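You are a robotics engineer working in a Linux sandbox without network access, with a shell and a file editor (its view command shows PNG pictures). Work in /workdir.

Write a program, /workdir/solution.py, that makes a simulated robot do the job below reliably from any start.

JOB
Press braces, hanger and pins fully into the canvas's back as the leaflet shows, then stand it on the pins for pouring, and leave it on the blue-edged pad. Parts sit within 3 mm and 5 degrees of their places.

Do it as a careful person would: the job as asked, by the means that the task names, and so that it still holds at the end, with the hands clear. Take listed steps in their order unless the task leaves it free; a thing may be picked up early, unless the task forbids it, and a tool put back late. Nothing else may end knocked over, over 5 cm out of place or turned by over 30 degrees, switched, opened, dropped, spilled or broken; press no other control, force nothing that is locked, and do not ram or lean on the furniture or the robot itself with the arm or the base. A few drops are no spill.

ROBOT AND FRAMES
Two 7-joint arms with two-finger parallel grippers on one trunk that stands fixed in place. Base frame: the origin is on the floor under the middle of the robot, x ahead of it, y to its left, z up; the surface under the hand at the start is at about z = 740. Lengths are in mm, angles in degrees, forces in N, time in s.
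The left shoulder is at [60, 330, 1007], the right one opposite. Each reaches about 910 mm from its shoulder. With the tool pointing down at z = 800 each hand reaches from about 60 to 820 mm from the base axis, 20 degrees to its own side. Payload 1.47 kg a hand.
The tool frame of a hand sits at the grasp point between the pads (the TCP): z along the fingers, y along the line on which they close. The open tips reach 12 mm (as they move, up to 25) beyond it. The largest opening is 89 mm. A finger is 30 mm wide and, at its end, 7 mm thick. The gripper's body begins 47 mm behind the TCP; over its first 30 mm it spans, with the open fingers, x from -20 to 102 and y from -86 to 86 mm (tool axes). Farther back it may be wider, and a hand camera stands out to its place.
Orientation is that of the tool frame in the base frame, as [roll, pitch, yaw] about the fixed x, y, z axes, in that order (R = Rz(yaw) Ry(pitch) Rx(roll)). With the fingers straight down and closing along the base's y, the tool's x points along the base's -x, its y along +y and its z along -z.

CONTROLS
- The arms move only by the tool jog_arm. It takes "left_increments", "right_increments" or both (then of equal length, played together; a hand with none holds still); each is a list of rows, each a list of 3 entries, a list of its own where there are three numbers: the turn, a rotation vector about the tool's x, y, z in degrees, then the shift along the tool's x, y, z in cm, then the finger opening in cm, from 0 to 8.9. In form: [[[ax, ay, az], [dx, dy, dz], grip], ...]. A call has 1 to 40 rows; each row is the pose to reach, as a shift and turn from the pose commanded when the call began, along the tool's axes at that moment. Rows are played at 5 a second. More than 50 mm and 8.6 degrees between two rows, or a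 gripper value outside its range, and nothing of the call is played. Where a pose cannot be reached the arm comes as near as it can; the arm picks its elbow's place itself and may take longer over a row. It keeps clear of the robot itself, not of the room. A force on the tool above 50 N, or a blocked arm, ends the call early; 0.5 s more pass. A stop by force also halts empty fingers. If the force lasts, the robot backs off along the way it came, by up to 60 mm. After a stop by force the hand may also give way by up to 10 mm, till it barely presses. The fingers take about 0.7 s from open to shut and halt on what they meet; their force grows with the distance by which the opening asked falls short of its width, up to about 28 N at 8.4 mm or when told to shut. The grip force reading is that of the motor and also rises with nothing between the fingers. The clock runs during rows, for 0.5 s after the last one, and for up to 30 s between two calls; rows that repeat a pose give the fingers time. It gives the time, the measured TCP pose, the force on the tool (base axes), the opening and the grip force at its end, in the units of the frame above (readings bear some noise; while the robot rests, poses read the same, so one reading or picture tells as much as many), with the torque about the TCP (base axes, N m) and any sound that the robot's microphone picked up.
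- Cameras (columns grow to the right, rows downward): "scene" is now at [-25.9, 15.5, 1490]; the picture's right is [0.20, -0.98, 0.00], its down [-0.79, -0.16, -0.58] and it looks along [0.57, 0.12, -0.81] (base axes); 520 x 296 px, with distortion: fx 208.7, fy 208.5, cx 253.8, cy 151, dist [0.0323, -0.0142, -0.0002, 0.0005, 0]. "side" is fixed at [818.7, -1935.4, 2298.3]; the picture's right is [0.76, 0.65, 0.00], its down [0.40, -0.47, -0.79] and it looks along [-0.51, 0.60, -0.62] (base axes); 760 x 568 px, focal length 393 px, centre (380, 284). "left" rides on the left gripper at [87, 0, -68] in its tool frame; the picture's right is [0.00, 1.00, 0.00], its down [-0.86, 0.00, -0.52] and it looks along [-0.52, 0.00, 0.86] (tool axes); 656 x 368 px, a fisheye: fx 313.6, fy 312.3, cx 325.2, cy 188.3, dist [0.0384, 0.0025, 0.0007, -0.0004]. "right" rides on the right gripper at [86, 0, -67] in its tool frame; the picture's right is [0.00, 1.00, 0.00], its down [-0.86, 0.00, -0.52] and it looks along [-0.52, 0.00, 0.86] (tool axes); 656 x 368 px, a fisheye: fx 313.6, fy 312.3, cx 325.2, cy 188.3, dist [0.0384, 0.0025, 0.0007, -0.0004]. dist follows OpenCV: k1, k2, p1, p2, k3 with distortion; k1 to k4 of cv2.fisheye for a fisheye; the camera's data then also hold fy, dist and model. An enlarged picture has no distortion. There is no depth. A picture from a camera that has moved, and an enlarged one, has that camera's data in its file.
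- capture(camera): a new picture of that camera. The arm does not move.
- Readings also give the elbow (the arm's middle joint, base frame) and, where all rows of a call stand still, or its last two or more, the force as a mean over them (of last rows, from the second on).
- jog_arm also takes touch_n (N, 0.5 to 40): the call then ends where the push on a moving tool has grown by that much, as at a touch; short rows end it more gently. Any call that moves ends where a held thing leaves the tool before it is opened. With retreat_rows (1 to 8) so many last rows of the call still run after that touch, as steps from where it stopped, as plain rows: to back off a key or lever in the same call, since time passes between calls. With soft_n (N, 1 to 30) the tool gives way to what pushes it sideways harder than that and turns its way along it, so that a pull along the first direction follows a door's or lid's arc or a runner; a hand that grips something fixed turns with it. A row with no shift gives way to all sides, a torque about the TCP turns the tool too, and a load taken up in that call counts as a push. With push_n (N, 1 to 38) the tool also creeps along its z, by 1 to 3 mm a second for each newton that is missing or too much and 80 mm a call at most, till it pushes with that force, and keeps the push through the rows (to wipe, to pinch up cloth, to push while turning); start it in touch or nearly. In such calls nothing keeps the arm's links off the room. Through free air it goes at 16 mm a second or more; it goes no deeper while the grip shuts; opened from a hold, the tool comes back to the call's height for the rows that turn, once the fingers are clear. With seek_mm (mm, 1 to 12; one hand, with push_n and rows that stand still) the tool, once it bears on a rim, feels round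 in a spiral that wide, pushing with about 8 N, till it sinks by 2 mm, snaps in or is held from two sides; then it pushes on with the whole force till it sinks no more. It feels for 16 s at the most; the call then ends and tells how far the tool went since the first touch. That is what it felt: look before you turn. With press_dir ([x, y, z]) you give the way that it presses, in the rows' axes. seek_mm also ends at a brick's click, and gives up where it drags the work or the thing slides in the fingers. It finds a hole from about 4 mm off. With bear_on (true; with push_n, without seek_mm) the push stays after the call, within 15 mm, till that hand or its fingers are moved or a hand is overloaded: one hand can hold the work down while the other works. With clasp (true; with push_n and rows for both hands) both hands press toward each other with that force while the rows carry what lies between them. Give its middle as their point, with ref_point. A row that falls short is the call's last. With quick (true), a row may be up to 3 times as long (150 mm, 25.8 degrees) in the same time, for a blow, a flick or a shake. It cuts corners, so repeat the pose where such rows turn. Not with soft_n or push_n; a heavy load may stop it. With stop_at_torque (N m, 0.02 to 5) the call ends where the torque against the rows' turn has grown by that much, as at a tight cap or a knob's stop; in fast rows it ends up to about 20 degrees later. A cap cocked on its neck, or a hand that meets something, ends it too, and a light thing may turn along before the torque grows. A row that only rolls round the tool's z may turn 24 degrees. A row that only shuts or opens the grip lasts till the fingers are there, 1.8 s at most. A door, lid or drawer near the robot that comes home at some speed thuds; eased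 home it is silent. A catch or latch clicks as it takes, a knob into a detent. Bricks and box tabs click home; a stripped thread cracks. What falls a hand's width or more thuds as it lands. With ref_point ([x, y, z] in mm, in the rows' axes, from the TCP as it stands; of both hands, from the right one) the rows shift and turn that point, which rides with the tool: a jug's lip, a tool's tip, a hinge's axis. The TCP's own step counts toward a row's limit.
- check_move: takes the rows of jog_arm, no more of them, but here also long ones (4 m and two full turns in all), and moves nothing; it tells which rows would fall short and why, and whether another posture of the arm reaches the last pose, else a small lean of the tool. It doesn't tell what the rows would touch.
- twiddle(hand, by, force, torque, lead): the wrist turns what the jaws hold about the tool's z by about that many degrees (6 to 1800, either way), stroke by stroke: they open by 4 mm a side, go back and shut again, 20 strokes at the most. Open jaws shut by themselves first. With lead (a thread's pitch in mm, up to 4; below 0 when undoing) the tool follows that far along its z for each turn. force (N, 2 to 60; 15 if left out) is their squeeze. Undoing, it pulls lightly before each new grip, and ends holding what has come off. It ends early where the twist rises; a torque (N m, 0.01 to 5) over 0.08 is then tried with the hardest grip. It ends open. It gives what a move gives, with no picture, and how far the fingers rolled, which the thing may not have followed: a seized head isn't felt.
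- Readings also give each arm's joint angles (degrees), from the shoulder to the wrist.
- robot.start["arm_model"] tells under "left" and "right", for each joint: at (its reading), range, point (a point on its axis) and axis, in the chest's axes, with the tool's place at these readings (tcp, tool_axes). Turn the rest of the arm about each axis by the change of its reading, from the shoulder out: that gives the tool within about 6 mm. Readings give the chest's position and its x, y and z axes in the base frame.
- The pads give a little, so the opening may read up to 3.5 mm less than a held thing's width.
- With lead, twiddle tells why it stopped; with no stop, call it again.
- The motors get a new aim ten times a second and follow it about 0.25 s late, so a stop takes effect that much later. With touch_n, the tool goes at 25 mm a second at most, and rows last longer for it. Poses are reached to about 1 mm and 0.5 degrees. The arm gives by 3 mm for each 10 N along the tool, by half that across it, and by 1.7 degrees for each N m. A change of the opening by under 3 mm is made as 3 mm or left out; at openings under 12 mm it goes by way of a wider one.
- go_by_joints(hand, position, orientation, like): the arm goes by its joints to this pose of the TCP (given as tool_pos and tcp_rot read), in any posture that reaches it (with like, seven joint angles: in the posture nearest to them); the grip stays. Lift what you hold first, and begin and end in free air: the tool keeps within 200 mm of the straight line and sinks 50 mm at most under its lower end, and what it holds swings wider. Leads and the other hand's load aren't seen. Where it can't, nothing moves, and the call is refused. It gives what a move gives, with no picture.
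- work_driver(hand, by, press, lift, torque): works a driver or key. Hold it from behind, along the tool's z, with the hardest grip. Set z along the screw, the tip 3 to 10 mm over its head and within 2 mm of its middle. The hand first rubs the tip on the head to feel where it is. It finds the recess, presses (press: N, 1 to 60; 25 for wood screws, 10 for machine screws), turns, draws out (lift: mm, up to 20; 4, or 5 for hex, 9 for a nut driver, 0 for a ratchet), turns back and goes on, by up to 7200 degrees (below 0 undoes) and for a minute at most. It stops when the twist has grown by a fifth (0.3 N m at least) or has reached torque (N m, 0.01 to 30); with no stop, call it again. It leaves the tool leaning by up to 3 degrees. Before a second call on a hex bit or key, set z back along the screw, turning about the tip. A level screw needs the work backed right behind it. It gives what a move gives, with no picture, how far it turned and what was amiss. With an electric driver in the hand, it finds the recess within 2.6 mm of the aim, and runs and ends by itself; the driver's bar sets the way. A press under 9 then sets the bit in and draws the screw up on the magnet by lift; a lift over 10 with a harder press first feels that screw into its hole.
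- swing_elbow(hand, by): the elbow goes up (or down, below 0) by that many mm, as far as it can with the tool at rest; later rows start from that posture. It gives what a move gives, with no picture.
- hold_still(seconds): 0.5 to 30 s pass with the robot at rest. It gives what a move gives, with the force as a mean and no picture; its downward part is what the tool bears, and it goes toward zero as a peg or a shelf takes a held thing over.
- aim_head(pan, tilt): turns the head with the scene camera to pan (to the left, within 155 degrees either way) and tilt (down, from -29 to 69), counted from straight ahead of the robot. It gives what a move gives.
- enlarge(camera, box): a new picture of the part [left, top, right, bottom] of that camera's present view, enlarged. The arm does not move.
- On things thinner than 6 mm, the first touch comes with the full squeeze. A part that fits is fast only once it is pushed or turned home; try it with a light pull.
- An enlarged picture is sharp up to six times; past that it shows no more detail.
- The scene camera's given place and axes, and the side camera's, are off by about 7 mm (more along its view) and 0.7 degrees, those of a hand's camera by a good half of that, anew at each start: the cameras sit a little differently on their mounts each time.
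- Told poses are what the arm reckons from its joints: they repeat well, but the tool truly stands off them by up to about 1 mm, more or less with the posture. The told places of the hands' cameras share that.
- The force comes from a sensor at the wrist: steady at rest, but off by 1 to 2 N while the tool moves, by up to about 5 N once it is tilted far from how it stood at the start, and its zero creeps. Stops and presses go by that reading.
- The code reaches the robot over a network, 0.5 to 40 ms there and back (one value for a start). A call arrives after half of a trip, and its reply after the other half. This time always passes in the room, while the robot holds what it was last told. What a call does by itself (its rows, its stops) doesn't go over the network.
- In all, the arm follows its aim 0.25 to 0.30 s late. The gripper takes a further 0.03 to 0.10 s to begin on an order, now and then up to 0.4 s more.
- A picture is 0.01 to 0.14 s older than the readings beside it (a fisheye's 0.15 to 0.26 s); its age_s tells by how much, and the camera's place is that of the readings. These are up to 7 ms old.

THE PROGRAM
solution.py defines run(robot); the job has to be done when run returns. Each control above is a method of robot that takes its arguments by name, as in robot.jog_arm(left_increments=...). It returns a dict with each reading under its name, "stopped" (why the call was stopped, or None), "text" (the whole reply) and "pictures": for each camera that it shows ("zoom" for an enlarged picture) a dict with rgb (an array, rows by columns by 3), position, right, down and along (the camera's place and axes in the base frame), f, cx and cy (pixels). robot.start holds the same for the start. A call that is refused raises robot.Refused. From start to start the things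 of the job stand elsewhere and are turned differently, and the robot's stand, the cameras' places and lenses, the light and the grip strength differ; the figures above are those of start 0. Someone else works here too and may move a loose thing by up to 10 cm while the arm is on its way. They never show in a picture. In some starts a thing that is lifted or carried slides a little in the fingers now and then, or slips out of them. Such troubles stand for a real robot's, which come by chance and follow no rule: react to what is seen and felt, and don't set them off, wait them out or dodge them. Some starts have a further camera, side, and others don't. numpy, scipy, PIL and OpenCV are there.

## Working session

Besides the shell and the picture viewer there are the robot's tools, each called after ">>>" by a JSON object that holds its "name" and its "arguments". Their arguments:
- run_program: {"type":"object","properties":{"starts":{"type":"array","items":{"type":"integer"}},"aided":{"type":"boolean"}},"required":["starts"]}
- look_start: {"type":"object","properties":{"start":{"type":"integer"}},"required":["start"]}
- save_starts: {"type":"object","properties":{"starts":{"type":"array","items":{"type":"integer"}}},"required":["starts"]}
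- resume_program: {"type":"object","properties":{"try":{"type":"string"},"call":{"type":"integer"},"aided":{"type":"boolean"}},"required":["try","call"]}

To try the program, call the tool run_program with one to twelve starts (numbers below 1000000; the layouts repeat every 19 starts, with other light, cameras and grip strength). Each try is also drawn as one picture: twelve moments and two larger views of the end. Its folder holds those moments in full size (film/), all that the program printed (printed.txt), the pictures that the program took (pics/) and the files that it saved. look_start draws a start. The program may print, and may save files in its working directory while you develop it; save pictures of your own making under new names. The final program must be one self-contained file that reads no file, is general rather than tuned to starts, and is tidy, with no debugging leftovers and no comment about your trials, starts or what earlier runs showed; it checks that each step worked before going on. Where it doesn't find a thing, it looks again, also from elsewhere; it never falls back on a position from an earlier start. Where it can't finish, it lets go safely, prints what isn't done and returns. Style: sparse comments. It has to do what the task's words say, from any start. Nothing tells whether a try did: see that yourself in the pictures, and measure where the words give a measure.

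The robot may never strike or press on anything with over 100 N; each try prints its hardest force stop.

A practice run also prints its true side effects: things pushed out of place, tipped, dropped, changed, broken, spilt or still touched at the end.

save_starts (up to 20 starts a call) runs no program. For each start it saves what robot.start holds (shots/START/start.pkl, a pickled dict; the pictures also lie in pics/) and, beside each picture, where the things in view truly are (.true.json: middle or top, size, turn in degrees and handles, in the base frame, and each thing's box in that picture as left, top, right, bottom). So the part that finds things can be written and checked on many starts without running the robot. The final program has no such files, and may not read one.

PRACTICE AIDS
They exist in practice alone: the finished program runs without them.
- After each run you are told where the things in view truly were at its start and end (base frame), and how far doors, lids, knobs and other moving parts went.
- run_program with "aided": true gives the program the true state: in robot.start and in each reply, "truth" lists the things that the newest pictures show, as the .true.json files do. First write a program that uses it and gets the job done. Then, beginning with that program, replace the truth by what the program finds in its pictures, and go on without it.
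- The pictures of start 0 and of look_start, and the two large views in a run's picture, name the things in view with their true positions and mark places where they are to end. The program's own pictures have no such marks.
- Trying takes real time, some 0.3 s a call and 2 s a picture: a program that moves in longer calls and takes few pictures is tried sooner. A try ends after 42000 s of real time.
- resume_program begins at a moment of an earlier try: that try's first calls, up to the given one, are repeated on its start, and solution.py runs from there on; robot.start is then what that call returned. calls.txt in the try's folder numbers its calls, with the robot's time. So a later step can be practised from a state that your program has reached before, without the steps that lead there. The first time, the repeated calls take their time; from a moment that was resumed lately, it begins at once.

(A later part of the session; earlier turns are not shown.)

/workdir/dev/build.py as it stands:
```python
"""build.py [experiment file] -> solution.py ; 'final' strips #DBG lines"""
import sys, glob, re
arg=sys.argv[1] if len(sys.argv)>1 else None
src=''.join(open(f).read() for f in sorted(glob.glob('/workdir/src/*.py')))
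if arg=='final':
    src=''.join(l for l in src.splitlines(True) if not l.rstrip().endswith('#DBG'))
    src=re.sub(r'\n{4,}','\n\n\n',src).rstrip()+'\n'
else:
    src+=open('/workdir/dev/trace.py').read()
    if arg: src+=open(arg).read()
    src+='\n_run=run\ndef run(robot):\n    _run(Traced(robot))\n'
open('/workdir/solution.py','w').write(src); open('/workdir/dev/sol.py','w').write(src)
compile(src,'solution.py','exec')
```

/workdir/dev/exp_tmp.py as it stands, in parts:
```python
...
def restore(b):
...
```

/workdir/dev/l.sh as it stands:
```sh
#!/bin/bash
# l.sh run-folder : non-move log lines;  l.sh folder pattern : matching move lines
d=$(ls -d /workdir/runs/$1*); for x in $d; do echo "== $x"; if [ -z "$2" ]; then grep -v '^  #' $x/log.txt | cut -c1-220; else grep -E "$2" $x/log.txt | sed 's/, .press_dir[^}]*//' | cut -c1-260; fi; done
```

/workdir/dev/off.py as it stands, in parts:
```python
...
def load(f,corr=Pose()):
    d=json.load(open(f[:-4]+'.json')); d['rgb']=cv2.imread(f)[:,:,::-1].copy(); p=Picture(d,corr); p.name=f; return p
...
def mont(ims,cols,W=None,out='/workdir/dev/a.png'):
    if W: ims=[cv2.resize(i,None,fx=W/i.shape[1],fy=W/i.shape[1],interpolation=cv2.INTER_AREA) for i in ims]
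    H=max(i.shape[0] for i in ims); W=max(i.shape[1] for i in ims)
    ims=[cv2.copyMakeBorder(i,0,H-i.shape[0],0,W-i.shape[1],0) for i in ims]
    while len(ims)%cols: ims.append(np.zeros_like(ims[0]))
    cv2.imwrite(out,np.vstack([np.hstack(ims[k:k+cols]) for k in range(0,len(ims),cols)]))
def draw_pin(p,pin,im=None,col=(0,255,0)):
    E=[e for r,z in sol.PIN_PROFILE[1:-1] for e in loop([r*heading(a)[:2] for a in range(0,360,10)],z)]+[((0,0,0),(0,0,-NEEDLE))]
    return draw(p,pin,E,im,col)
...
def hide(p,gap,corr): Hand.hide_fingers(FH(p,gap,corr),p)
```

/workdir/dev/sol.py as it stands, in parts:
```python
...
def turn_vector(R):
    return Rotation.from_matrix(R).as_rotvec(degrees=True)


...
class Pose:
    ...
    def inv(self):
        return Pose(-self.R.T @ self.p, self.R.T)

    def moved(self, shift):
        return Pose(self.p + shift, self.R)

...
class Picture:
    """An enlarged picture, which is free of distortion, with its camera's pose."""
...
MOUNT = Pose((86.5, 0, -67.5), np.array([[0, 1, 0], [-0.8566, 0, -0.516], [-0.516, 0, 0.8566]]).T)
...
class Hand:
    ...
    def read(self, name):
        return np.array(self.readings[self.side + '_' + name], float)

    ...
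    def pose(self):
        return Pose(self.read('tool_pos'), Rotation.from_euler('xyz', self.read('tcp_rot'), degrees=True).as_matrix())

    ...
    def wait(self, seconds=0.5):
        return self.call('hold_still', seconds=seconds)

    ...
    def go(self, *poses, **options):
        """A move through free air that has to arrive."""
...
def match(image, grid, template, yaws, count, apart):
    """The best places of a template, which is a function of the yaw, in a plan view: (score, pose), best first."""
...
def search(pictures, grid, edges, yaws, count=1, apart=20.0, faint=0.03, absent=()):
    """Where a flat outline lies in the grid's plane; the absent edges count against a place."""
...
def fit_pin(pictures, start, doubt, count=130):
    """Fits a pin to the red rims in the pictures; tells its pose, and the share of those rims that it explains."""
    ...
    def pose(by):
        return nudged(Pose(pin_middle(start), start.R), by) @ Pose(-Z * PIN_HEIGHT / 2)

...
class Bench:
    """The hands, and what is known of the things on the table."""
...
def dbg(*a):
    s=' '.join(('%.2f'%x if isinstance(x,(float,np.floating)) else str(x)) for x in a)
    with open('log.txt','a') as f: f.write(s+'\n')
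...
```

```bash
cd /workdir && awk '/STATE 741/{f=1} f' runs/027_start0/log.txt | sed 's/, .press_dir[^}]*//' | cut -c1-260 | head -70; grep -h REFUSED runs/*/log.txt | cut -c1-250 | sort | uniq -c
```

```text
STATE 741 9 clock 963.80
  #742 965s jog l [527.8, 217.7, 870.1] [179.7, 0.2, -13.2] F [0.5, -1.3, 0.6] g 0.00 q [14, 9, 0, 122, 0, 48, 0]   
  #743 966s go_ l [432.6, 156.4, 998.8] [179.2, -14.5, -24.5] F [0.6, -1.1, 0.0] g 0.00 q [23, -23, 2, 139, 2, 50, -1]   
  #744 968s go_ l [323.5, 138.1, 1058.2] [-180.0, -29.0, -36.1] F [0.6, -0.7, 0.1] g 0.00 q [32, -55, 3, 155, 5, 52, -4]   
  #745 968s jog l [323.7, 137.8, 1058.6] [-180.0, -28.9, -36.1] F [0.7, -1.0, 0.1] g 0.00 q [32, -55, 3, 154, 5, 52, -4]   
  #746 970s jog l [324.2, 137.9, 1059.6] [-180.0, -28.9, -36.1] F [0.6, -1.1, 0.3] g 88.80 q [32, -55, 3, 154, 5, 52, -4]   
  #748 pic {'camera': 'left', 'box': [160, 28, 494, 324]}
canvas 0.76 <[360.1 113.2 758. ] [-0.  -0.  69.1]> [2, 2]
back up 1.87
   -> <[363.9 111.8 758. ] [-0.  -0.  69.3]> [{'centre': [361.0, 114.0, 749.0], 'yaw': 69.0, 'tilt': 0}]
lay out <[554.1 148.7 758. ] [ 0.  0. 90.]> 193.76 20.70
  #749 974s go_ l [400.4, 78.7, 1004.4] [-170.9, -11.4, -74.6] F [0.5, -1.2, 0.2] g 88.80 q [32, -21, 4, 136, 2, 50, -38]   
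  #750 976s go_ l [460.4, 26.0, 869.5] [-179.9, -0.1, -110.9] F [0.5, -1.1, 0.5] g 88.80 q [34, 13, 3, 118, -1, 49, -73]   
  #751 977s jog l [461.2, 26.3, 828.0] [-180.0, 0.0, -110.3] F [0.7, -1.1, 0.2] g 88.80 q [34, 17, 3, 120, -1, 43, -72]   
  #752 978s jog l [461.0, 26.2, 827.7] [179.9, 0.0, -110.3] F [0.6, -1.1, 0.2] g 55.90 q [34, 17, 3, 120, -1, 43, -72]   
  #754 pic {'camera': 'left', 'box': [117, 0, 535, 368]}
take_bar <[363.9 112.3 758. ] [-0.  -0.  69.2]> 0.57
  #755 980s jog l [460.4, 25.8, 787.7] [179.9, 0.0, -110.8] F [0.9, -1.2, 0.4] g 55.90 q [34, 22, 4, 121, -2, 38, -72]   
  #756 982s jog l [460.1, 27.0, 767.1] [179.9, 0.0, -110.8] F [0.6, -1.2, 0.2] g 55.90 q [34, 24, 4, 121, -2, 34, -72] {'touch_n': 6.0}  
  #757 984s jog l [460.9, 26.5, 768.8] [-179.9, -0.2, -110.4] F [0.2, -2.7, 5.4] g 37.60 q [34, 24, 4, 121, -2, 35, -72]   
  #758 989s jog l [674.8, 101.6, 774.2] [180.0, 0.4, -90.6] F [0.4, -0.7, -3.6] g 37.60 q [21, 50, -1, 76, 1, 55, -70]   
  #760 991s jog l [674.6, 103.6, 769.1] [179.0, 0.4, -89.9] F [-0.1, 0.0, 1.6] g 37.60 q [21, 51, -1, 75, 1, 56, -70] {'touch_n': 8}  
  #762 995s jog l [675.7, 102.6, 769.3] [180.0, -0.1, -89.9] F [0.3, -1.0, 0.2] g 55.90 q [21, 50, -1, 76, 1, 54, -70]   
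  #763 996s jog l [674.7, 103.5, 827.3] [180.0, -0.1, -89.9] F [0.7, -1.4, 0.6] g 55.90 q [21, 45, -1, 75, 1, 60, -70]   
  #765 998s jog l [676.0, 102.5, 829.2] [180.0, -0.1, -89.9] F [0.7, -1.2, 0.3] g 55.90 q [21, 45, -1, 74, 1, 61, -70]   
  #766 999s jog l [675.8, 102.5, 870.9] [180.0, -0.1, -89.9] F [0.7, -0.9, 0.5] g 55.90 q [21, 42, 0, 72, 0, 66, -70]   
  #767 1000s go_ l [612.5, 126.7, 996.9] [-172.9, -12.7, -55.5] F [0.8, -0.9, 0.2] g 55.90 q [19, 11, 1, 102, 2, 52, -36]   
  #768 1003s go_ l [513.5, 164.5, 1058.9] [179.8, -29.0, -20.2] F [0.7, -1.0, 0.2] g 55.90 q [17, -20, 2, 133, 2, 38, -2]   
  #769 1004s jog l [513.5, 164.5, 1058.9] [179.8, -29.0, -20.2] F [0.6, -1.0, 0.2] g 55.90 q [17, -20, 2, 133, 2, 38, -2]   
  #770 1005s jog l [513.8, 164.2, 1059.0] [-179.9, -29.4, -19.9] F [0.7, -1.0, 0.3] g 88.80 q [17, -20, 3, 133, 1, 37, -1]   
  #772 pic {'camera': 'left', 'box': [156, 23, 499, 333]}
canvas 0.75 <[553.9 148.2 758. ] [-0.  -0.  90.1]> [2, 2]
back up 1.81
   -> <[559.1 150.  758. ] [-0.  -0.  89.7]> [{'centre': [555.0, 149.0, 749.0], 'yaw': 90.0, 'tilt': 0}]
lay out <[554.1 148.7 758. ] [ 0.  0. 90.]> 5.18 0.26
turning right 85 60 ((<[-158.8  -80.     9.4] [180.   0.  90.]>, [<[638.4  -9.2 827.4] [180.    0.  179.7]>, <[638.4  -9.2 767.4] [180.    0.  179.7]>, <[637.1  -9.2 807.5] [180.   10.6 179.7]>, <[628.5  -9.2 845.4] [180.   21.3 179.7]>, <[613.3  -9.1 879.6] [
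  #773 1009s go_ l [299.3, 500.6, 1007.4] [179.7, -0.1, 35.2] F [0.5, -1.1, 0.3] g 88.80 q [-25, -37, -8, 142, -5, 74, 5]   
  #774 1011s jog l [300.1, 500.0, 1006.5] [179.9, 0.0, 35.0] F [0.8, -1.2, 0.2] g 88.80 q [-25, -37, -8, 143, -5, 74, 5]   
  #775 1014s go_ r [552.6, -353.0, 1001.4] [-179.9, 5.8, 75.4] F [0.7, -0.2, -0.3] g 35.50 q [-18, 5, 18, 106, -7, 72, -72]   
  #776 1016s go_ r [637.6, -9.7, 869.7] [-179.9, 0.0, 179.6] F [0.7, 0.0, -0.2] g 35.50 q [14, 46, 24, 70, -18, 68, -141]   
  #777 1017s jog r [638.6, -9.2, 828.1] [-180.0, 0.1, 180.0] F [0.9, -0.2, 0.1] g 35.50 q [14, 49, 23, 72, -20, 63, -141]   
  #778 1019s jog r [639.1, -8.2, 828.1] [-180.0, 0.1, 180.0] F [0.9, -0.2, 0.0] g 55.60 q [14, 49, 23, 72, -20, 63, -141]   
  #780 pic {'camera': 'right', 'box': [123, 0, 513, 368]}
take_bar <[555.1 148.2 758. ] [ 0. -0. 90.]> 0.91
  #781 1021s jog r [638.4, -9.8, 786.4] [180.0, -0.2, 179.5] F [0.9, -0.2, 0.1] g 55.60 q [14, 52, 22, 73, -20, 59, -140]   
  #782 1022s jog r [638.2, -9.5, 768.0] [180.0, 0.2, 180.0] F [0.6, -0.2, -0.2] g 55.60 q [14, 53, 22, 74, -21, 56, -140] {'touch_n': 6.0}  
  #783 1024s jog r [638.0, -9.0, 768.4] [180.0, 0.1, 179.9] F [0.4, 1.4, 0.5] g 37.60 q [14, 54, 22, 74, -21, 57, -140]   
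  #784 1029s jog r [470.5, -8.2, 963.1] [178.0, 84.5, 178.2] F [1.1, -1.1, 5.5] g 37.60 q [50, 5, 9, 142, -114, 69, -30]   
  #785 1030s jog l [300.3, 499.6, 1006.8] [-179.6, -0.2, 35.0] F [0.5, -1.1, 0.3] g 55.90 q [-25, -37, -8, 143, -5, 74, 5]   
  #786 1031s go_ l [299.7, 499.8, 1040.5] [-179.6, -0.2, 35.0] F [0.6, -1.2, 0.2] g 55.90 q [-27, -37, -6, 137, -4, 80, 4]   
  #787 1034s go_ l [500.5, 150.4, 1088.2] [175.0, 0.1, -90.4] F [0.7, -1.2, 0.5] g 55.90 q [10, 4, 12, 92, 1, 89, -69]   
  #788 1036s jog l [500.6, 149.6, 1088.1] [174.9, 0.1, -90.4] F [0.7, -1.2, 0.3] g 55.90 q [10, 4, 12, 92, 1, 89, -68]   
  #789 1037s jog l [498.4, 149.8, 1056.1] [175.0, 0.1, -90.0] F [0.7, -1.2, 0.2] g 55.90 q [10, 3, 12, 98, 1, 84, -68]   
  #791 1040s jog l [495.5, 150.1, 1018.9] [175.1, -0.4, -90.0] F [0.5, -1.1, 0.4] g 55.90 q [10, 2, 12, 105, 2, 77, -69] {'touch_n': 6.0}  
  #792 1046s jog l [495.4, 150.5, 1019.4] [174.4, -0.4, -89.9] F [1.9, -1.0, 1.6] g 18.40 q [10, 3, 12, 104, 2, 78, -69]   
  #793 1048s jog r [468.5, -8.5, 963.0] [179.1, 85.1, 179.4] F [2.6, -0.3, 3.1] g 55.60 q [50, 5, 9, 142, -115, 70, -30]   
  #794 1050s jog r [408.3, -7.9, 966.2] [-179.7, 84.9, 179.4] F [2.7, -0.5, 3.1] g 55.60 q [55, 1, 15, 147, -104, 75, -32]   
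  #796 1052s jog r [405.3, -7.4, 967.7] [-179.8, 84.9, 179.7] F [2.6, -0.2, 3.3] g 55.60 q [55, 0, 15, 147, -104, 75, -32]   
   REFUSED go_by_joints it found no way there; nothing moved
  #797 1054s jog r [133.1, 65.8, 1137.4] [104.9, 49.1, 132.7] F [1.7, 0.0, 2.8] g 55.60 q [77, -38, 28, 148, -74, 60, -30]   right hand out of reach, approached as far as the arm can: row 9 (row 9: the arm would meet the robot's body; short by 12.0 mm and 2.0 
  #799 1056s jog r [133.1, 66.1, 1136.7] [104.9, 49.2, 132.7] F [1.8, 0.0, 2.8] g 55.60 q [77, -37, 28, 148, -74, 60, -30]   right hand out of reach, approached as far as the arm can: row 1 (row 1: the arm would meet the robot's body; short by 39.0 mm and 6.0 
TROUBLE standing the canvas on its pins the right hand did not get to its place (out of reach) call 800
  #801 1059s jog l [495.7, 150.6, 1018.7] [175.0, -0.2, -90.3] F [0.9, -1.1, 0.5] g 31.20 q [10, 2, 12, 105, 2, 78, -69]   
  #802 1060s jog l [499.1, 151.0, 1068.6] [175.0, -0.2, -90.3] F [0.7, -1.0, 0.3] g 30.80 q [10, 3, 12, 96, 1, 86, -69]   heard: thud
  #803 1061s jog r [128.2, 62.3, 1137.4] [105.0, 49.2, 132.7] F [1.8, 0.1, 2.8] g 55.60 q [78, -38, 28, 148, -73, 60, -30]   right hand out of reach, approached as far as the arm can: row 1 (row 1: the arm would meet the robot's body; short by 6.0 mm and 0.0 d
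  #805 1064s go_ r [362.5, -127.7, 1081.1] [127.0, 21.5, 85.0] F [2.3, -0.4, 2.6] g 55.60 q [41, -38, 18, 146, -49, 64, -19]   
  #806 1065s go_ r [382.3, -357.2, 1028.0] [151.4, 3.6, 27.2] F [1.9, -0.4, 0.3] g 55.60 q [6, -37, 7, 144, -26, 70, -8]   
  #807 1067s go_ r [300.4, -499.9, 1007.3] [-179.9, 0.1, -35.1] F [0.7, -0.4, -0.1] g 55.60 q [-30, -36, -4, 142, -2, 74, 2]   
  #808 1067s jog r [300.5, -499.7, 1007.3] [179.9, 0.1, -34.9] F [0.8, 0.0, 0.2] g 55.60 q [-30, -36, -4, 142, -3, 74, 2]   
  #809 1070s go_ l [492.5, 183.4, 1120.6] [179.9, -29.0, -18.6] F [0.7, -1.2, 0.2] g 30.80 q [12, -26, 6, 128, 4, 49, -3]   
     12    REFUSED go_by_joints it found no way there; nothing moved
```

```bash
cd /workdir && ls runs/027_start2/pics | wc -l && grep -c ' pic ' runs/027_start2/log.txt && grep ' pic ' runs/027_start2/log.txt | awk '{print NR, $1}' | grep -E '#(721|724|731|737|738|756|768|794)$'; ls runs/027_start2/pics/*.png | head -150 | tail -22; sed -n 736,742p runs/027_start2/calls.txt | cut -c1-300; tail -30 runs/027_start2/printed.txt | cut -c1-250
```

```text
404
198
113 #721
114 #724
115 #731
116 #737
117 #738
118 #756
119 #768
122 #794
runs/027_start2/pics/511_zoom.png
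runs/027_start2/pics/522_zoom.png
runs/027_start2/pics/527_zoom.png
runs/027_start2/pics/528_zoom.png
runs/027_start2/pics/542_zoom.png
runs/027_start2/pics/559_zoom.png
runs/027_start2/pics/563_zoom.png
runs/027_start2/pics/567_zoom.png
runs/027_start2/pics/573_zoom.png
runs/027_start2/pics/576_zoom.png
runs/027_start2/pics/584_zoom.png
runs/027_start2/pics/591_zoom.png
runs/027_start2/pics/592_zoom.png
runs/027_start2/pics/611_zoom.png
runs/027_start2/pics/627_zoom.png
runs/027_start2/pics/631_zoom.png
runs/027_start2/pics/635_zoom.png
runs/027_start2/pics/642_zoom.png
runs/027_start2/pics/645_zoom.png
runs/027_start2/pics/652_zoom.png
runs/027_start2/pics/660_zoom.png
runs/027_start2/pics/661_zoom.png
736 991.4 s hold_still
737 991.4 s enlarge
738 991.4 s enlarge
739 994.2 s jog_arm
740 994.6 s jog_arm
741 995.4 s jog_arm
742 996.7 s jog_arm
While finding the parts: the hanger was not found.
While fitting the fourth pin: the pin 3 did not snap home.
While fitting the fourth pin: the pin is not where it was.
While fitting the fourth pin: the pin is not where it was.
While fitting the fourth pin: the left hand did not get to its place (out of reach).
While fitting the fourth pin: the pin is not where it was.
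While fitting the fourth pin: the pin was missed.
Not done: fitting the fourth pin, standing the canvas on its pins.
```

```bash
cd /workdir && python3 - <<'E'
import glob,os
fs=sorted(glob.glob('runs/027_start2/pics/*_zoom.png'),key=lambda f:int(os.path.basename(f).split('_')[0]))
print([os.path.basename(f) for f in fs[110:124]])
E
cat dev/m.py; ls runs/027_start2/pics/*.png | grep -v zoom | head
```

```text
['767_zoom.png', '771_zoom.png', '777_zoom.png', '780_zoom.png', '788_zoom.png', '794_zoom.png', '795_zoom.png', '813_zoom.png', '826_zoom.png', '831_zoom.png', '844_zoom.png', '852_zoom.png', '856_zoom.png', '860_zoom.png']
import sys, cv2, numpy as np
out=sys.argv[1]; cols=int(sys.argv[2]); W=int(sys.argv[3]); ims=[]
for f in sys.argv[4:]:
    rot=f.endswith(':r'); f=f[:-2] if rot else f
    im=cv2.imread(f)
    if rot: im=im[::-1,::-1].copy()
    s=W/im.shape[1]; im=cv2.resize(im,None,fx=s,fy=s,interpolation=cv2.INTER_AREA if s<1 else cv2.INTER_CUBIC)
    cv2.putText(im,f.split('/')[-1][:-4],(3,14),0,0.45,(0,255,255),1); ims.append(im)
H=max(i.shape[0] for i in ims)
ims=[cv2.copyMakeBorder(i,0,H-i.shape[0],0,W-i.shape[1],0) for i in ims]
while len(ims)%cols: ims.append(np.zeros_like(ims[0]))
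cv2.imwrite(out,np.vstack([np.hstack(ims[k:k+cols]) for k in range(0,len(ims),cols)]))
runs/027_start2/pics/000_left.png
runs/027_start2/pics/000_right.png
runs/027_start2/pics/000_scene.png
runs/027_start2/pics/000_side.png
```

```bash
cd /workdir && P=runs/027_start2/pics; python3 dev/m.py dev/a.png 3 500 $P/777_zoom.png $P/780_zoom.png $P/788_zoom.png $P/795_zoom.png $P/813_zoom.png $P/826_zoom.png
```

```text
(no output)
```

View /workdir/dev/a.png

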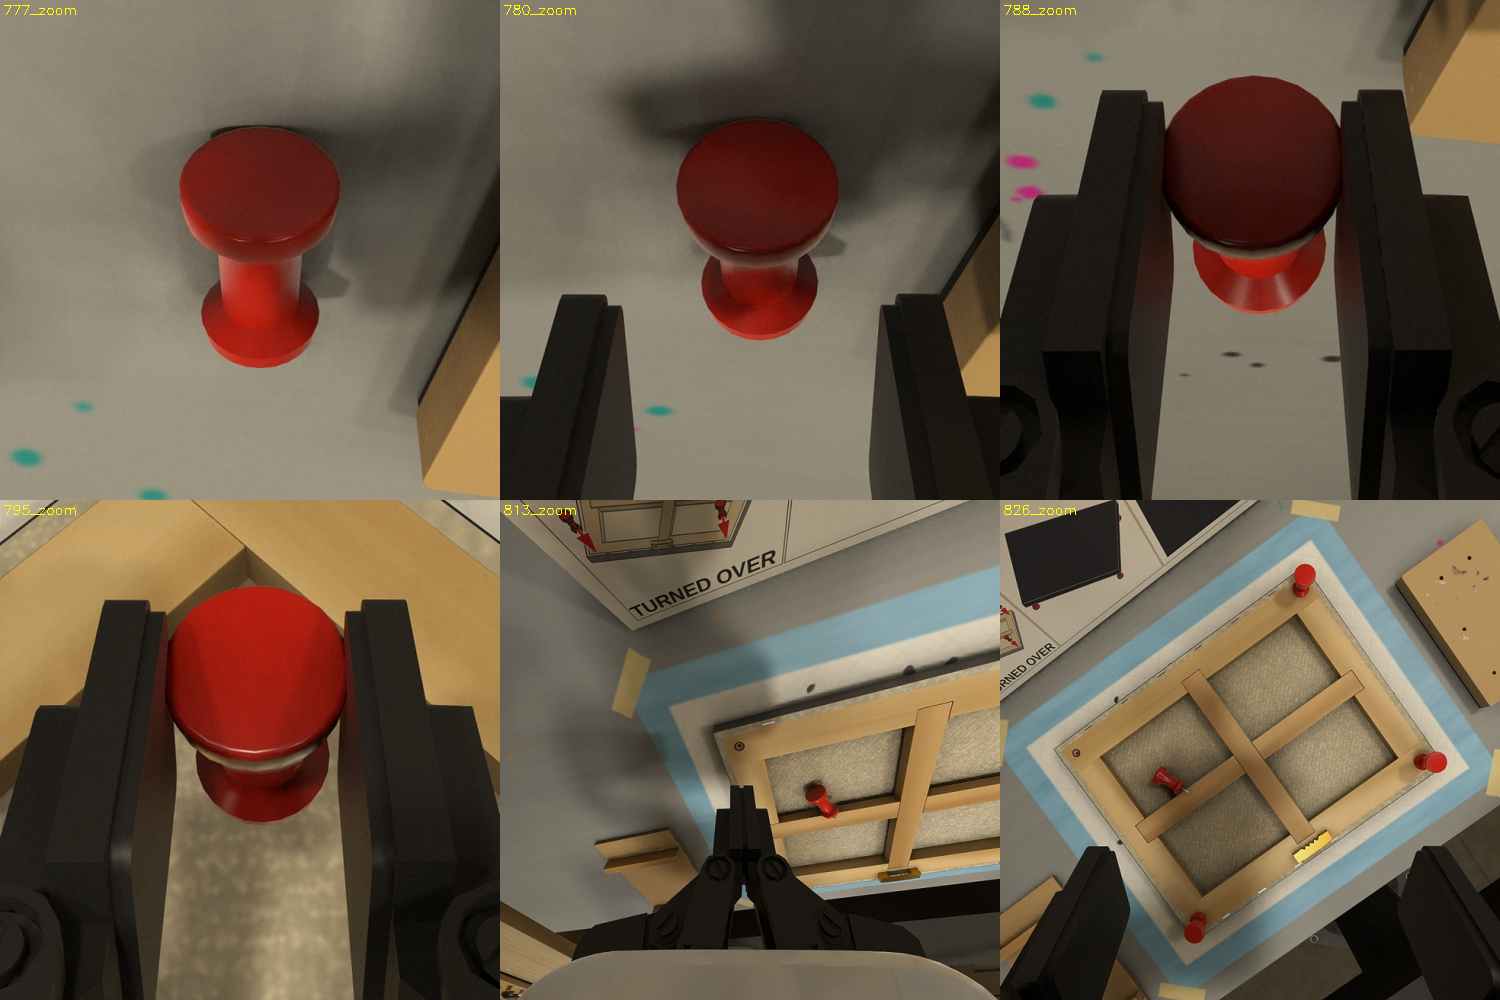

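```bash
cd /workdir && cat dev/off.py dev/fake.py; cat runs/027_start2/pics/795_zoom.json; echo; cat runs/027_start2/pics/788_zoom.json; echo; grep -E '^  #(739|740) ' runs/027_start2/log.txt; cat runs/027_start2/state701.py | cut -c1-300
```

```text
import sys, glob, json, time
sys.path.insert(0,'/workdir/dev')
import sol
from sol import *
sol.dbg=lambda *a: print(*a)
def load(f,corr=Pose()):
    d=json.load(open(f[:-4]+'.json')); d['rgb']=cv2.imread(f)[:,:,::-1].copy(); p=Picture(d,corr); p.name=f; return p
def truth(n):
    out={}
    for f in sorted(glob.glob('/workdir/shots/%d/pics/*.true.json'%(n%19))):
        for t in json.load(open(f))['things']:
            c=t.get('centre',t.get('top'))
            l=out.setdefault(t['name'],[])
            if not any(np.allclose(c,o[0]) for o in l): l.append((np.array(c),t['yaw'],t.get('tilt')))
    return out
SETS={int(d.split('start')[1]):sorted(glob.glob(d+'/pics/*zoom.png')) for d in glob.glob('/workdir/runs/00[67]_start*')}
def draw(p,pose=None,edges=(),im=None,col=(0,255,0),k=1):
    if im is None: im=cv2.resize(np.clip(p.rgb,0,255).astype(np.uint8)[:,:,::-1].copy(),None,fx=k,fy=k,interpolation=cv2.INTER_CUBIC)
    for e in edges:
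        a,b=((p.project(pose(e))+0.5)*k-0.5)*16
        cv2.line(im,tuple(int(v) for v in a),tuple(int(v) for v in b),col,1,cv2.LINE_AA,4)
    return im
def mont(ims,cols,W=None,out='/workdir/dev/a.png'):
    if W: ims=[cv2.resize(i,None,fx=W/i.shape[1],fy=W/i.shape[1],interpolation=cv2.INTER_AREA) for i in ims]
    H=max(i.shape[0] for i in ims); W=max(i.shape[1] for i in ims)
    ims=[cv2.copyMakeBorder(i,0,H-i.shape[0],0,W-i.shape[1],0) for i in ims]
    while len(ims)%cols: ims.append(np.zeros_like(ims[0]))
    cv2.imwrite(out,np.vstack([np.hstack(ims[k:k+cols]) for k in range(0,len(ims),cols)]))
def draw_pin(p,pin,im=None,col=(0,255,0)):
    E=[e for r,z in sol.PIN_PROFILE[1:-1] for e in loop([r*heading(a)[:2] for a in range(0,360,10)],z)]+[((0,0,0),(0,0,-NEEDLE))]
    return draw(p,pin,E,im,col)
class FH:
    def __init__(s,p,gap,corr): s.pose=p.told@MOUNT.inv(); s.gap=gap; s.correction=corr
def hide(p,gap,corr): Hand.hide_fingers(FH(p,gap,corr),p)
from off import *
import pickle
class Fake:
    def __init__(s,n): s.start=pickle.load(open('/workdir/shots/%d/start.pkl'%(n%19),'rb')); s.truth=None
def bench(n,pins=None):
    b=Bench(Fake(n)); T=truth(n)
    b.pad=flat(*T['blue-edged pad'][0][0],0)
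    c,yaw,_=T.get('leaflet',[(b.pad.p+(285,0,133),-90,0)])[0]; foot=flat(*c,yaw); b.put_leaflet(flat(*(c-turn(Z,yaw)@SHEET((0,150,0)))[:2],TABLE,yaw))
    c,yaw,_=T['pin block'][0]; b.things['block']=Box(flat(*c,yaw),np.array([55.,90,10]))
    c,yaw,_=T.get('brace rest',[(b.pad.p+(0,340,10),-90,0)])[0]; b.things['rest']=Box(flat(*c,yaw),np.array([56.,112,10]))
    if pins: b.put_pins(pins)
    b.put_canvas(work_place(b,90))
    return b
def scan_pins(n):
    import os
    d='/workdir/runs/010_start%d'%n; f=d+'/pins.pkl'
    if not os.path.exists(f):
        F=sorted(glob.glob(d+'/pics/*zoom.png'))[-4:-1]; cal=pickle.load(open(d+'/cal.pkl','rb')); P=[load(x,Pose(cal[2],cal[3])) for x in F]
        pad=flat(*truth(n)['blue-edged pad'][0][0],0); old=sol.dbg; sol.dbg=lambda*a:None
        pins=find_pins(P,Box(pad@Pose((10,-340,0)),(270,200))); sol.dbg=old
        pickle.dump([(p.p,p.R) for p in pins],open(f,'wb'))
    return [Pose(*p) for p in pickle.load(open(f,'rb'))]
{"position": [535.4, 79.7, 942.4], "right": [0.7049, -0.7092, -0.0135], "down": [-0.6016, -0.5876, -0.5412], "along": [0.3759, 0.3896, -0.8408], "f": 1339.7, "cx": 362.3, "cy": 1.1, "age_s": 0.16}
{"position": [412.7, -412.0, 857.9], "right": [-0.1985, 0.9801, 0.0037], "down": [0.6175, 0.1222, 0.777], "along": [0.7611, 0.1566, -0.6295], "f": 1332.4, "cx": 357.6, "cy": -11.5, "age_s": 0.165}
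  #739 994s jog r [608.8, 163.0, 810.1] [-178.1, -64.6, 43.1] F [-0.5, 0.5, -0.3] g 16.10 q [53, 58, -20, 99, -15, -42, 27]   
  #740 995s jog r [608.8, 162.9, 809.9] [-178.1, -64.6, 43.1] F [-0.6, 0.6, -0.3] g 0.00 q [53, 58, -20, 99, -15, -43, 27]  stopped in row 1 (right hand): the held thing left the tool; the commanded pose is now the measured one stopped in row 1 (right hand): the held thing left the tool; the commanded pose is now the measured one
RESUMED=701
def restore(b):
 b.pad=Pose([504.2631600193056, 19.54152431963705, 739.9993374040938],[[0.9999999384980911, 0.00035071899576619793, 0.0], [-0.00035071899576619793, 0.9999999384980911, 0.0], [0.0, 0.0, 1.0]])
 b.things.update({'leaflet':Box(Pose([824.9926296503513, 19.40683122454291, 863.0524231305831],[[0.01957282430528217, 0.46938161013529145, -0.8827784595330336], [-0.9998084339246361, 0.009187672843569148, -0.017282422309563093], [-1.3715311613492168e-06, 0.8829476149435598, 0.4694715212487314]]),np.
 b.fitted.update({'long brace':Box(Pose([0.0, 0.0, -5.0],[[1.0, 0.0, 0.0], [0.0, 1.0, 0.0], [0.0, 0.0, 1.0]]),np.array([153.5, 12.5, 5.0])),'short brace':Box(Pose([0.0, 0.0, -5.0],[[2.220446049250313e-16, -1.0, 0.0], [1.0, 2.220446049250313e-16, 0.0], [0.0, 0.0, 1.0]]),np.array([115.0, 12.5, 5.0])),
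 b.put_canvas(Pose([504.72350721696614, 15.821933611819345, 757.9934386221337],[[-0.0009146878819477671, -0.9999995798712676, 6.0028051926231004e-05], [0.9999995802305353, -0.000914684654832846, 5.376556592036363e-05], [-5.3710636593948134e-05, 6.007720543990118e-05, 0.999999996752949]]))
 b.scene_error=np.array([-0.05900886897387636, 0.062458485948308606, 0.0002821103562382632])
 b.left.correction=Pose([-4.909360743916645, -2.019343007474707, 2.7801740274122557],[[0.9999814759773561, -0.002317041912499136, -0.005628411758564537], [0.002324182258610948, 0.9999965022351477, 0.0012624160561771599], [0.00562546700079054, -0.0012754741259069623, 0.999983363505002]])
 b.right.correction=Pose([1.8642630838069345, 2.3872412233982527, -3.9300053341172902],[[0.9999766663656015, -0.0014828530457225264, 0.00666842344062893], [0.0014948411527477316, 0.9999972750858448, -0.0017931176239746305], [-0.006665746339817453, 0.001803044017806559, 0.9999761581447846]])
 for h in (b.left,b.right): h.opening=0 if h.read("gripper_force")>5 else min(h.gap,OPEN)
 return 8
```

```bash
cd /workdir && cat > dev/t20.py <<'E'
from off import *
exec(open('/workdir/runs/027_start2/state701.py').read())
class H: pass
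import re
s=open('/workdir/runs/027_start2/state701.py').read()
corr=eval(re.search(r'right.correction=(.*)',s).group(1))
ims=[]
for n in (788,795):
    p=load('/workdir/runs/027_start2/pics/%d_zoom.png'%n,corr); tool=p.told@MOUNT.inv(); print(tool)
    hide(p,22.8,corr)
    held=Pose([-20.3,-0.1,31.6],Rotation.from_euler('xyz',[179.4,-64,-0.1],degrees=True).as_matrix())
    seen,share=fit_pin([p],tool@held,(4,0.7,0.01,1.5,8,0.01),200); print(tool.inv()@seen,share)
    ims.append(draw_pin(p,seen))
mont(ims,2)
E
cd dev && python3 t20.py
```

```text
<[ 514.9 -391.2  823.9] [ 179.8   19.9 -168.6]>
<[-19.6   0.8  33.1] [179.2 -64.2  -0.1]> 0.9900800604542179
<[550.3  96.5 835. ] [-178.2  -63.8   43.3]>
<[-19.4   0.7  33.4] [179.3 -63.6  -0.1]> 0.9889263369440282
```

```bash
cd /workdir && cat > dev/exp_a.py <<'E'
RESUMED=729
def run(robot):
    b=Bench(robot); restore(b); h=b.right; h.opening=0
    def show(tag):
        r=robot.enlarge(camera='right',box=[248,191,390,332]); p=Picture(r['pictures']['zoom'])
        dbg(tag,h.pose,'mount',h.pose.inv()@p.told,'reply',r.get('right_tool_pos'),r.get('clock'),h.readings['clock'],h.gap)
    show('start')
    for d in ((0,0,30),(0,60,0),(50,0,-20),(0,0,20)):
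        h.go(h.pose.moved(np.array(d,float))); show('moved')
        h.wait(); show('wait'); h.wait(); show('wait2')
E
cat runs/027_start2/state701.py dev/exp_a.py > dev/exp_tmp.py; python3 dev/build.py dev/exp_tmp.py
```

```text
(no output)
```

>>> {"name": "resume_program", "arguments": {"try": "runs/027_start2", "call": 729, "aided": true}}

```text
start 2: the program ran to its end; ended at 998 s after 30 calls; force stops 0; side effects: pour pin is still touched; picture: runs/028_start2/film.png
truly, at the start (base frame, mm): blue-edged pad top [505.0, 20.0, 740.0], turned -90.0 degrees; pouring canvas middle [497.0, 17.0, 749.0], turned -6.0 degrees; long brace middle [413.0, 376.0, 765.0], turned 1.0 degrees; short brace middle [414.0, 320.0, 765.0], turned -89.0 degrees; sawtooth hanger middle [634.0, -292.0, 746.0], turned -119.0 degrees; red push pin middle [591.0, -378.0, 750.0], turned -71.0 degrees; red push pin middle [337.0, -270.0, 750.0], turned -157.0 degrees; red push pin middle [535.0, -386.0, 750.0], turned -62.0 degrees; red push pin middle [441.0, -428.0, 750.0], turned -139.0 degrees; brace rest middle [414.0, 348.0, 750.0], turned -89.0 degrees; pin block middle [480.0, -295.0, 750.0], turned -90.0 degrees; leaflet middle [832.0, 23.0, 873.0], turned -88.0 degrees
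truly, at the end (base frame, mm): blue-edged pad top [505.0, 20.0, 740.0], turned -90.0 degrees; pouring canvas middle [504.0, 18.0, 749.0], turned 90.0 degrees; long brace middle [504.0, 18.0, 753.0], turned -90.0 degrees; short brace middle [504.0, 18.0, 753.0], turned -90.0 degrees; sawtooth hanger middle [378.0, 18.0, 758.0], turned 90.0 degrees; red push pin middle [384.0, -142.0, 768.0], turned -15.0 degrees; red push pin middle [383.0, 177.0, 769.0], turned -137.0 degrees; red push pin middle [584.0, -325.0, 828.0], turned -62.0 degrees; red push pin middle [625.0, -141.0, 768.0], turned -74.0 degrees; pin block middle [480.0, -295.0, 750.0], turned -90.0 degrees; brace rest middle [414.0, 348.0, 750.0], turned -89.0 degrees; leaflet middle [832.0, 23.0, 873.0], turned -88.0 degrees
```

```bash
cd /workdir && dev/l.sh 028
```

```text
== /workdir/runs/028_start2
start <[ 514.3 -390.5  822.4] [ 179.7   19.9 -168.6]> mount <[ 85.7  -0.7 -68.5] [-31.1  -0.1  90. ]> reply None None 982.60 22.80
moved <[ 514.3 -391.1  852.1] [ 179.7   19.8 -168.7]> mount <[ 85.6  -0.7 -68.4] [-31.2  -0.   90. ]> reply None None 983.50 22.80
wait <[ 514.8 -390.8  852.4] [ 179.7   19.9 -168.6]> mount <[ 85.5  -0.8 -68.6] [-31.1  -0.1  90. ]> reply None None 984.50 22.80
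wait2 <[ 514.8 -390.8  852.4] [ 179.7   19.9 -168.6]> mount <[ 85.6  -0.6 -68.5] [-31.1  -0.1  90. ]> reply None None 985.60 22.80
moved <[ 515.1 -330.1  852.6] [ 179.7   19.9 -168.6]> mount <[ 86.1  -0.6 -68.8] [-31.1  -0.1  90. ]> reply None None 986.60 22.80
wait <[ 515.3 -330.3  852.6] [ 179.7   19.9 -168.6]> mount <[ 86.1  -0.7 -68.7] [-31.1  -0.1  90. ]> reply None None 987.60 22.80
wait2 <[ 515.3 -330.3  852.6] [ 179.7   19.9 -168.6]> mount <[ 86.1  -0.7 -68.8] [-31.1  -0.1  90. ]> reply None None 988.70 22.80
moved <[ 563.8 -331.4  832.9] [ 179.7   19.9 -168.6]> mount <[ 85.5  -0.8 -68.8] [-31.1  -0.1  90. ]> reply None None 991.50 22.80
wait <[ 563.8 -331.4  832.9] [ 179.7   19.9 -168.6]> mount <[ 85.5  -0.8 -68.8] [-31.1  -0.1  90. ]> reply None None 992.50 22.80
wait2 <[ 563.8 -331.4  832.9] [ 179.7   19.9 -168.6]> mount <[ 85.5  -0.8 -68.8] [-31.1  -0.1  90. ]> reply None None 993.60 22.80
moved <[ 564.  -330.2  851.7] [ 179.7   19.9 -168.6]> mount <[ 85.8  -0.6 -68.7] [-31.1  -0.1  90. ]> reply None None 996.20 22.80
wait <[ 564.  -330.2  851.6] [ 179.7   19.9 -168.6]> mount <[ 85.7  -0.6 -68.8] [-31.1  -0.1  90. ]> reply None None 997.20 22.80
wait2 <[ 564.  -330.2  851.7] [ 179.7   19.9 -168.6]> mount <[ 85.8  -0.6 -68.7] [-31.1  -0.1  90. ]> reply None None 998.30 22.80
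```

```bash
cd /workdir && cat > dev/exp_a.py <<'E'
RESUMED=734
def run(robot):
    b=Bench(robot); restore(b); h=b.right; h.opening=0
    def show(tag):
        r=robot.enlarge(camera='right',box=[248,191,390,332]); p=Picture(r['pictures']['zoom'])
        dbg(tag,h.pose,'mount',h.pose.inv()@p.told,'reply',list(r),h.readings['clock'],h.gap)
    show('start')
    goal=Pose((551.8,96.9,835.2),h.pose.R)
    h.go(goal); show('moved')
    for k in range(4): h.wait(); show('wait')
    for k in range(4):
        h.go(goal.moved(np.array((58.,65,-10)))); show('moved'); h.wait(); show('wait')
        h.go(goal); show('moved'); h.wait(); show('wait')
E
cat runs/027_start2/state701.py dev/exp_a.py > dev/exp_tmp.py; python3 dev/build.py dev/exp_tmp.py
```

```text
(no output)
```

>>> {"name": "resume_program", "arguments": {"try": "runs/027_start2", "call": 734}}

```text
start 2: the program ran to its end; ended at 1015 s after 46 calls; force stops 0; side effects: pour pin is still touched; picture: runs/029_start2/film.png
truly, at the start (base frame, mm): blue-edged pad top [505.0, 20.0, 740.0], turned -90.0 degrees; pouring canvas middle [497.0, 17.0, 749.0], turned -6.0 degrees; long brace middle [413.0, 376.0, 765.0], turned 1.0 degrees; short brace middle [414.0, 320.0, 765.0], turned -89.0 degrees; sawtooth hanger middle [634.0, -292.0, 746.0], turned -119.0 degrees; red push pin middle [591.0, -378.0, 750.0], turned -71.0 degrees; red push pin middle [337.0, -270.0, 750.0], turned -157.0 degrees; red push pin middle [535.0, -386.0, 750.0], turned -62.0 degrees; red push pin middle [441.0, -428.0, 750.0], turned -139.0 degrees; brace rest middle [414.0, 348.0, 750.0], turned -89.0 degrees; pin block middle [480.0, -295.0, 750.0], turned -90.0 degrees; leaflet middle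 [832.0, 23.0, 873.0], turned -88.0 degrees
truly, at the end (base frame, mm): blue-edged pad top [505.0, 20.0, 740.0], turned -90.0 degrees; pouring canvas middle [504.0, 18.0, 749.0], turned 90.0 degrees; long brace middle [504.0, 18.0, 753.0], turned -90.0 degrees; short brace middle [504.0, 18.0, 753.0], turned -90.0 degrees; sawtooth hanger middle [378.0, 18.0, 758.0], turned 90.0 degrees; red push pin middle [384.0, -141.0, 768.0], turned -15.0 degrees; red push pin middle [383.0, 177.0, 769.0], turned -137.0 degrees; red push pin middle [568.0, 112.0, 817.0], turned -147.0 degrees; red push pin middle [625.0, -141.0, 768.0], turned -74.0 degrees; leaflet middle [832.0, 23.0, 873.0], turned -88.0 degrees; brace rest middle [414.0, 348.0, 750.0], turned -89.0 degrees; pin block middle [480.0, -295.0, 750.0], turned -90.0 degrees
```

```bash
cd /workdir && cut -c1-200 runs/029*/log.txt | grep -v ' pic '
```

```text
start <[550.1  98.7 870.2] [-178.1  -63.9   43.2]> mount <[ 87.4   0.9 -68.1] [-31.1   0.1  90. ]> reply ['stopped', 'text', '4.25 times; it has an f, cx and cy of its own', 'pictures'] 989.80 22.80
  #739 991s jog r [551.7, 96.8, 835.7] [-178.2, -64.0, 43.2] F [-0.8, 0.5, -0.6] g 22.80 q [58, 46, -25, 122, -16, -52, 25]   
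moved <[551.7  96.8 835.7] [-178.2  -64.    43.2]> mount <[ 87.7   1.  -68.1] [-31.2  -0.   90. ]> reply ['stopped', 'text', '4.25 times; it has an f, cx and cy of its own', 'pictures'] 990.60 22.80
wait <[551.4  96.6 835.5] [-178.1  -63.9   43.2]> mount <[ 87.6   0.9 -68.1] [-31.1   0.1  90. ]> reply ['stopped', 'text', '4.25 times; it has an f, cx and cy of its own', 'pictures'] 991.70 22.80
wait <[551.4  96.6 835.4] [-178.1  -63.9   43.2]> mount <[ 87.6   0.9 -68.1] [-31.1   0.1  90. ]> reply ['stopped', 'text', '4.25 times; it has an f, cx and cy of its own', 'pictures'] 992.80 22.80
wait <[551.4  96.6 835.4] [-178.1  -63.9   43.2]> mount <[ 87.6   0.9 -68.1] [-31.1   0.1  90. ]> reply ['stopped', 'text', '4.25 times; it has an f, cx and cy of its own', 'pictures'] 993.80 22.80
wait <[551.4  96.6 835.4] [-178.1  -63.9   43.2]> mount <[ 87.6   0.9 -68.1] [-31.1   0.1  90. ]> reply ['stopped', 'text', '4.25 times; it has an f, cx and cy of its own', 'pictures'] 994.90 22.80
  #749 996s jog r [610.3, 161.8, 825.1] [-178.1, -63.9, 43.1] F [-0.7, 0.4, 0.0] g 22.80 q [53, 56, -20, 100, -17, -41, 28]   
moved <[610.3 161.8 825.1] [-178.1  -63.9   43.1]> mount <[ 87.5   0.8 -68.2] [-31.2   0.   90. ]> reply ['stopped', 'text', '4.25 times; it has an f, cx and cy of its own', 'pictures'] 996.20 22.80
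wait <[610.3 161.7 825. ] [-178.2  -63.9   43.2]> mount <[ 87.4   0.8 -68.1] [-31.2   0.   90. ]> reply ['stopped', 'text', '4.25 times; it has an f, cx and cy of its own', 'pictures'] 997.30 22.80
  #753 998s jog r [551.9, 97.1, 835.1] [-178.1, -63.9, 43.2] F [-0.4, 0.6, -0.4] g 22.80 q [58, 46, -26, 122, -16, -52, 25]   
moved <[551.9  97.1 835.1] [-178.1  -63.9   43.2]> mount <[ 87.5   1.1 -68.3] [-31.1   0.1  90. ]> reply ['stopped', 'text', '4.25 times; it has an f, cx and cy of its own', 'pictures'] 998.50 22.80
wait <[552.   97.2 835.3] [-178.1  -63.9   43.2]> mount <[ 87.4   1.1 -68.2] [-31.2   0.1  90. ]> reply ['stopped', 'text', '4.25 times; it has an f, cx and cy of its own', 'pictures'] 999.50 22.80
  #757 1002s jog r [609.0, 162.0, 824.7] [-178.2, -63.9, 43.2] F [-0.5, 0.7, 0.0] g 22.80 q [53, 56, -21, 100, -17, -41, 28]   
moved <[609.  162.  824.7] [-178.2  -63.9   43.2]> mount <[ 87.6   1.  -68.3] [-31.2   0.   90. ]> reply ['stopped', 'text', '4.25 times; it has an f, cx and cy of its own', 'pictures'] 1001.50 22.80
wait <[609.  162.  824.8] [-178.2  -63.9   43.2]> mount <[ 87.5   1.  -68.3] [-31.2   0.   90. ]> reply ['stopped', 'text', '4.25 times; it has an f, cx and cy of its own', 'pictures'] 1002.60 22.80
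  #761 1005s jog r [551.8, 96.4, 834.8] [-178.1, -63.9, 43.2] F [-0.6, 0.6, -0.6] g 22.80 q [58, 46, -26, 122, -16, -52, 25]   
moved <[551.8  96.4 834.8] [-178.1  -63.9   43.2]> mount <[ 87.5   0.6 -67.9] [-31.2   0.1  90. ]> reply ['stopped', 'text', '4.25 times; it has an f, cx and cy of its own', 'pictures'] 1004.60 22.80
wait <[551.8  96.4 834.9] [-178.1  -63.9   43.2]> mount <[ 87.5   0.6 -67.9] [-31.2   0.1  90. ]> reply ['stopped', 'text', '4.25 times; it has an f, cx and cy of its own', 'pictures'] 1005.60 22.80
  #765 1007s jog r [609.8, 161.7, 824.8] [-178.2, -63.9, 43.2] F [-0.6, 0.6, -0.4] g 22.80 q [53, 56, -21, 100, -17, -41, 28]   
moved <[609.8 161.7 824.8] [-178.2  -63.9   43.2]> mount <[ 87.5   0.6 -68.2] [-31.2   0.   90. ]> reply ['stopped', 'text', '4.25 times; it has an f, cx and cy of its own', 'pictures'] 1006.80 22.80
wait <[609.8 161.7 824.8] [-178.2  -63.9   43.2]> mount <[ 87.5   0.6 -68.2] [-31.2   0.   90. ]> reply ['stopped', 'text', '4.25 times; it has an f, cx and cy of its own', 'pictures'] 1007.90 22.80
  #769 1009s jog r [551.6, 97.5, 835.6] [-178.0, -63.9, 43.6] F [-0.6, 0.9, -0.6] g 22.30 q [58, 46, -26, 122, -17, -52, 25]   
moved <[551.6  97.5 835.6] [-178.   -63.9   43.6]> mount <[ 87.3   1.1 -68.3] [-31.2   0.1  90. ]> reply ['stopped', 'text', '4.25 times; it has an f, cx and cy of its own', 'pictures'] 1009.10 22.30
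wait <[552.2  97.2 834.9] [-178.1  -63.8   43.6]> mount <[ 87.6   0.9 -68.2] [-31.1   0.   90. ]> reply ['stopped', 'text', '4.25 times; it has an f, cx and cy of its own', 'pictures'] 1010.10 22.30
  #773 1011s jog r [610.5, 160.7, 825.2] [-178.3, -63.8, 43.3] F [-0.7, 0.6, -0.2] g 22.30 q [53, 56, -21, 100, -18, -41, 28]   
moved <[610.5 160.7 825.2] [-178.3  -63.8   43.3]> mount <[ 87.6   1.  -68.2] [-31.2  -0.   90. ]> reply ['stopped', 'text', '4.25 times; it has an f, cx and cy of its own', 'pictures'] 1011.30 22.30
wait <[609.6 161.8 825.2] [-178.2  -63.8   43.2]> mount <[ 87.5   1.  -68.3] [-31.1  -0.   90. ]> reply ['stopped', 'text', '4.25 times; it has an f, cx and cy of its own', 'pictures'] 1012.40 22.30
  #777 1014s jog r [552.6, 97.2, 836.1] [-178.2, -63.8, 43.2] F [-0.6, 0.6, -0.5] g 22.30 q [58, 46, -26, 122, -16, -52, 25]   
moved <[552.6  97.2 836.1] [-178.2  -63.8   43.2]> mount <[ 87.8   1.  -67.9] [-31.1   0.   90. ]> reply ['stopped', 'text', '4.25 times; it has an f, cx and cy of its own', 'pictures'] 1014.40 22.30
wait <[552.5  97.2 836.2] [-178.2  -63.9   43.2]> mount <[ 87.9   1.  -67.8] [-31.2  -0.   90. ]> reply ['stopped', 'text', '4.25 times; it has an f, cx and cy of its own', 'pictures'] 1015.40 22.30
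```

```bash
cd /workdir && cat > dev/t21.py <<'E'
from off import *
import re,os
for run in sorted(glob.glob('/workdir/runs/027_start*')):
    fs=sorted(glob.glob(run+'/pics/*_zoom.json'),key=lambda f:int(os.path.basename(f).split('_')[0]))
    last={}; k=0; D={'l':[],'r':[]}
    for l in open(run+'/log.txt'):
        m=re.match(r'  #\d+ \d+s (jog|go_) ([lr]) (\[.*?\]) (\[.*?\])',l)
        if m: last[m[2]]=(Pose(eval(m[3]),Rotation.from_euler('xyz',eval(m[4]),degrees=True).as_matrix()))
        m=re.match(r"  #\d+ pic \{'camera': '(\w+)'",l)
        if m:
            d=json.load(open(fs[k])); k+=1
            if m[1]!='scene' and m[1][0] in last:
                t=last[m[1][0]]; u,_,vt=np.linalg.svd(np.array([d['right'],d['down'],d['along']]).T)
                D[m[1][0]].append((t,np.array(d['position'])-t.p,turn_vector((u@vt)@(t.R@MOUNT.R).T)))
    for s,v in D.items():
        A=np.vstack([np.hstack([t.R,np.eye(3)]) for t,_,_ in v]); b=np.concatenate([x for _,x,_ in v])
        x=least_squares(lambda x:A@x-b,np.zeros(6),loss='soft_l1',f_scale=0.3).x
        print(run[-6:],s,len(v),'m',x[:3],'w',x[3:],'res',np.median(np.abs(A@x-b).reshape(-1,3),0),'rot',np.median([r for _,_,r in v],0))
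    print([l.strip() for l in open(run+'/log.txt') if l.startswith('press')])
E
cd dev && python3 t21.py
```

```text
start0 l 53 m [ 86.46  -0.01 -67.63] w [-0.07 -0.08 -0.29] res [0.16 0.13 0.13] rot [-0.05  0.15  0.05]
start0 r 79 m [ 85.98  -0.03 -66.85] w [-0.36 -0.66  0.67] res [0.14 0.14 0.17] rot [-0.12  0.14  0.05]
['press left 0 long brace [28.  0.  0.] 2.13', 'press left 0 short brace [0. 0. 0.] 2.03', 'press left 0 hanger [  0.  125.9   8. ] 1.53', 'press right 0 pin 2 [-158.8  -120.6    31.75] 6.18', 'press left 0 pin 0 [158.8  120.6   31.75] 6.88', 'press right 0 pin 1 [-158.8   120.6    31.75] 6.48', 'press left 0 pin 3 [ 158.8  -120.6    31.75] 6.09']
start1 l 36 m [ 86.7   -0.01 -68.16] w [ 0.02 -0.12 -1.  ] res [0.16 0.17 0.28] rot [ 0.04 -0.04 -0.03]Traceback (most recent call last):
  File "/workdir/dev/t21.py", line 16, in <module>
    A=np.vstack([np.hstack([t.R,np.eye(3)]) for t,_,_ in v]); b=np.concatenate([x for _,x,_ in v])
    return _nx.concatenate(arrs, 0, dtype=dtype, casting=casting)
           ~~~~~~~~~~~~~~~^^^^^^^^^^^^^^^^^^^^^^^^^^^^^^^^^^^^^^^
ValueError: need at least one array to concatenate
```

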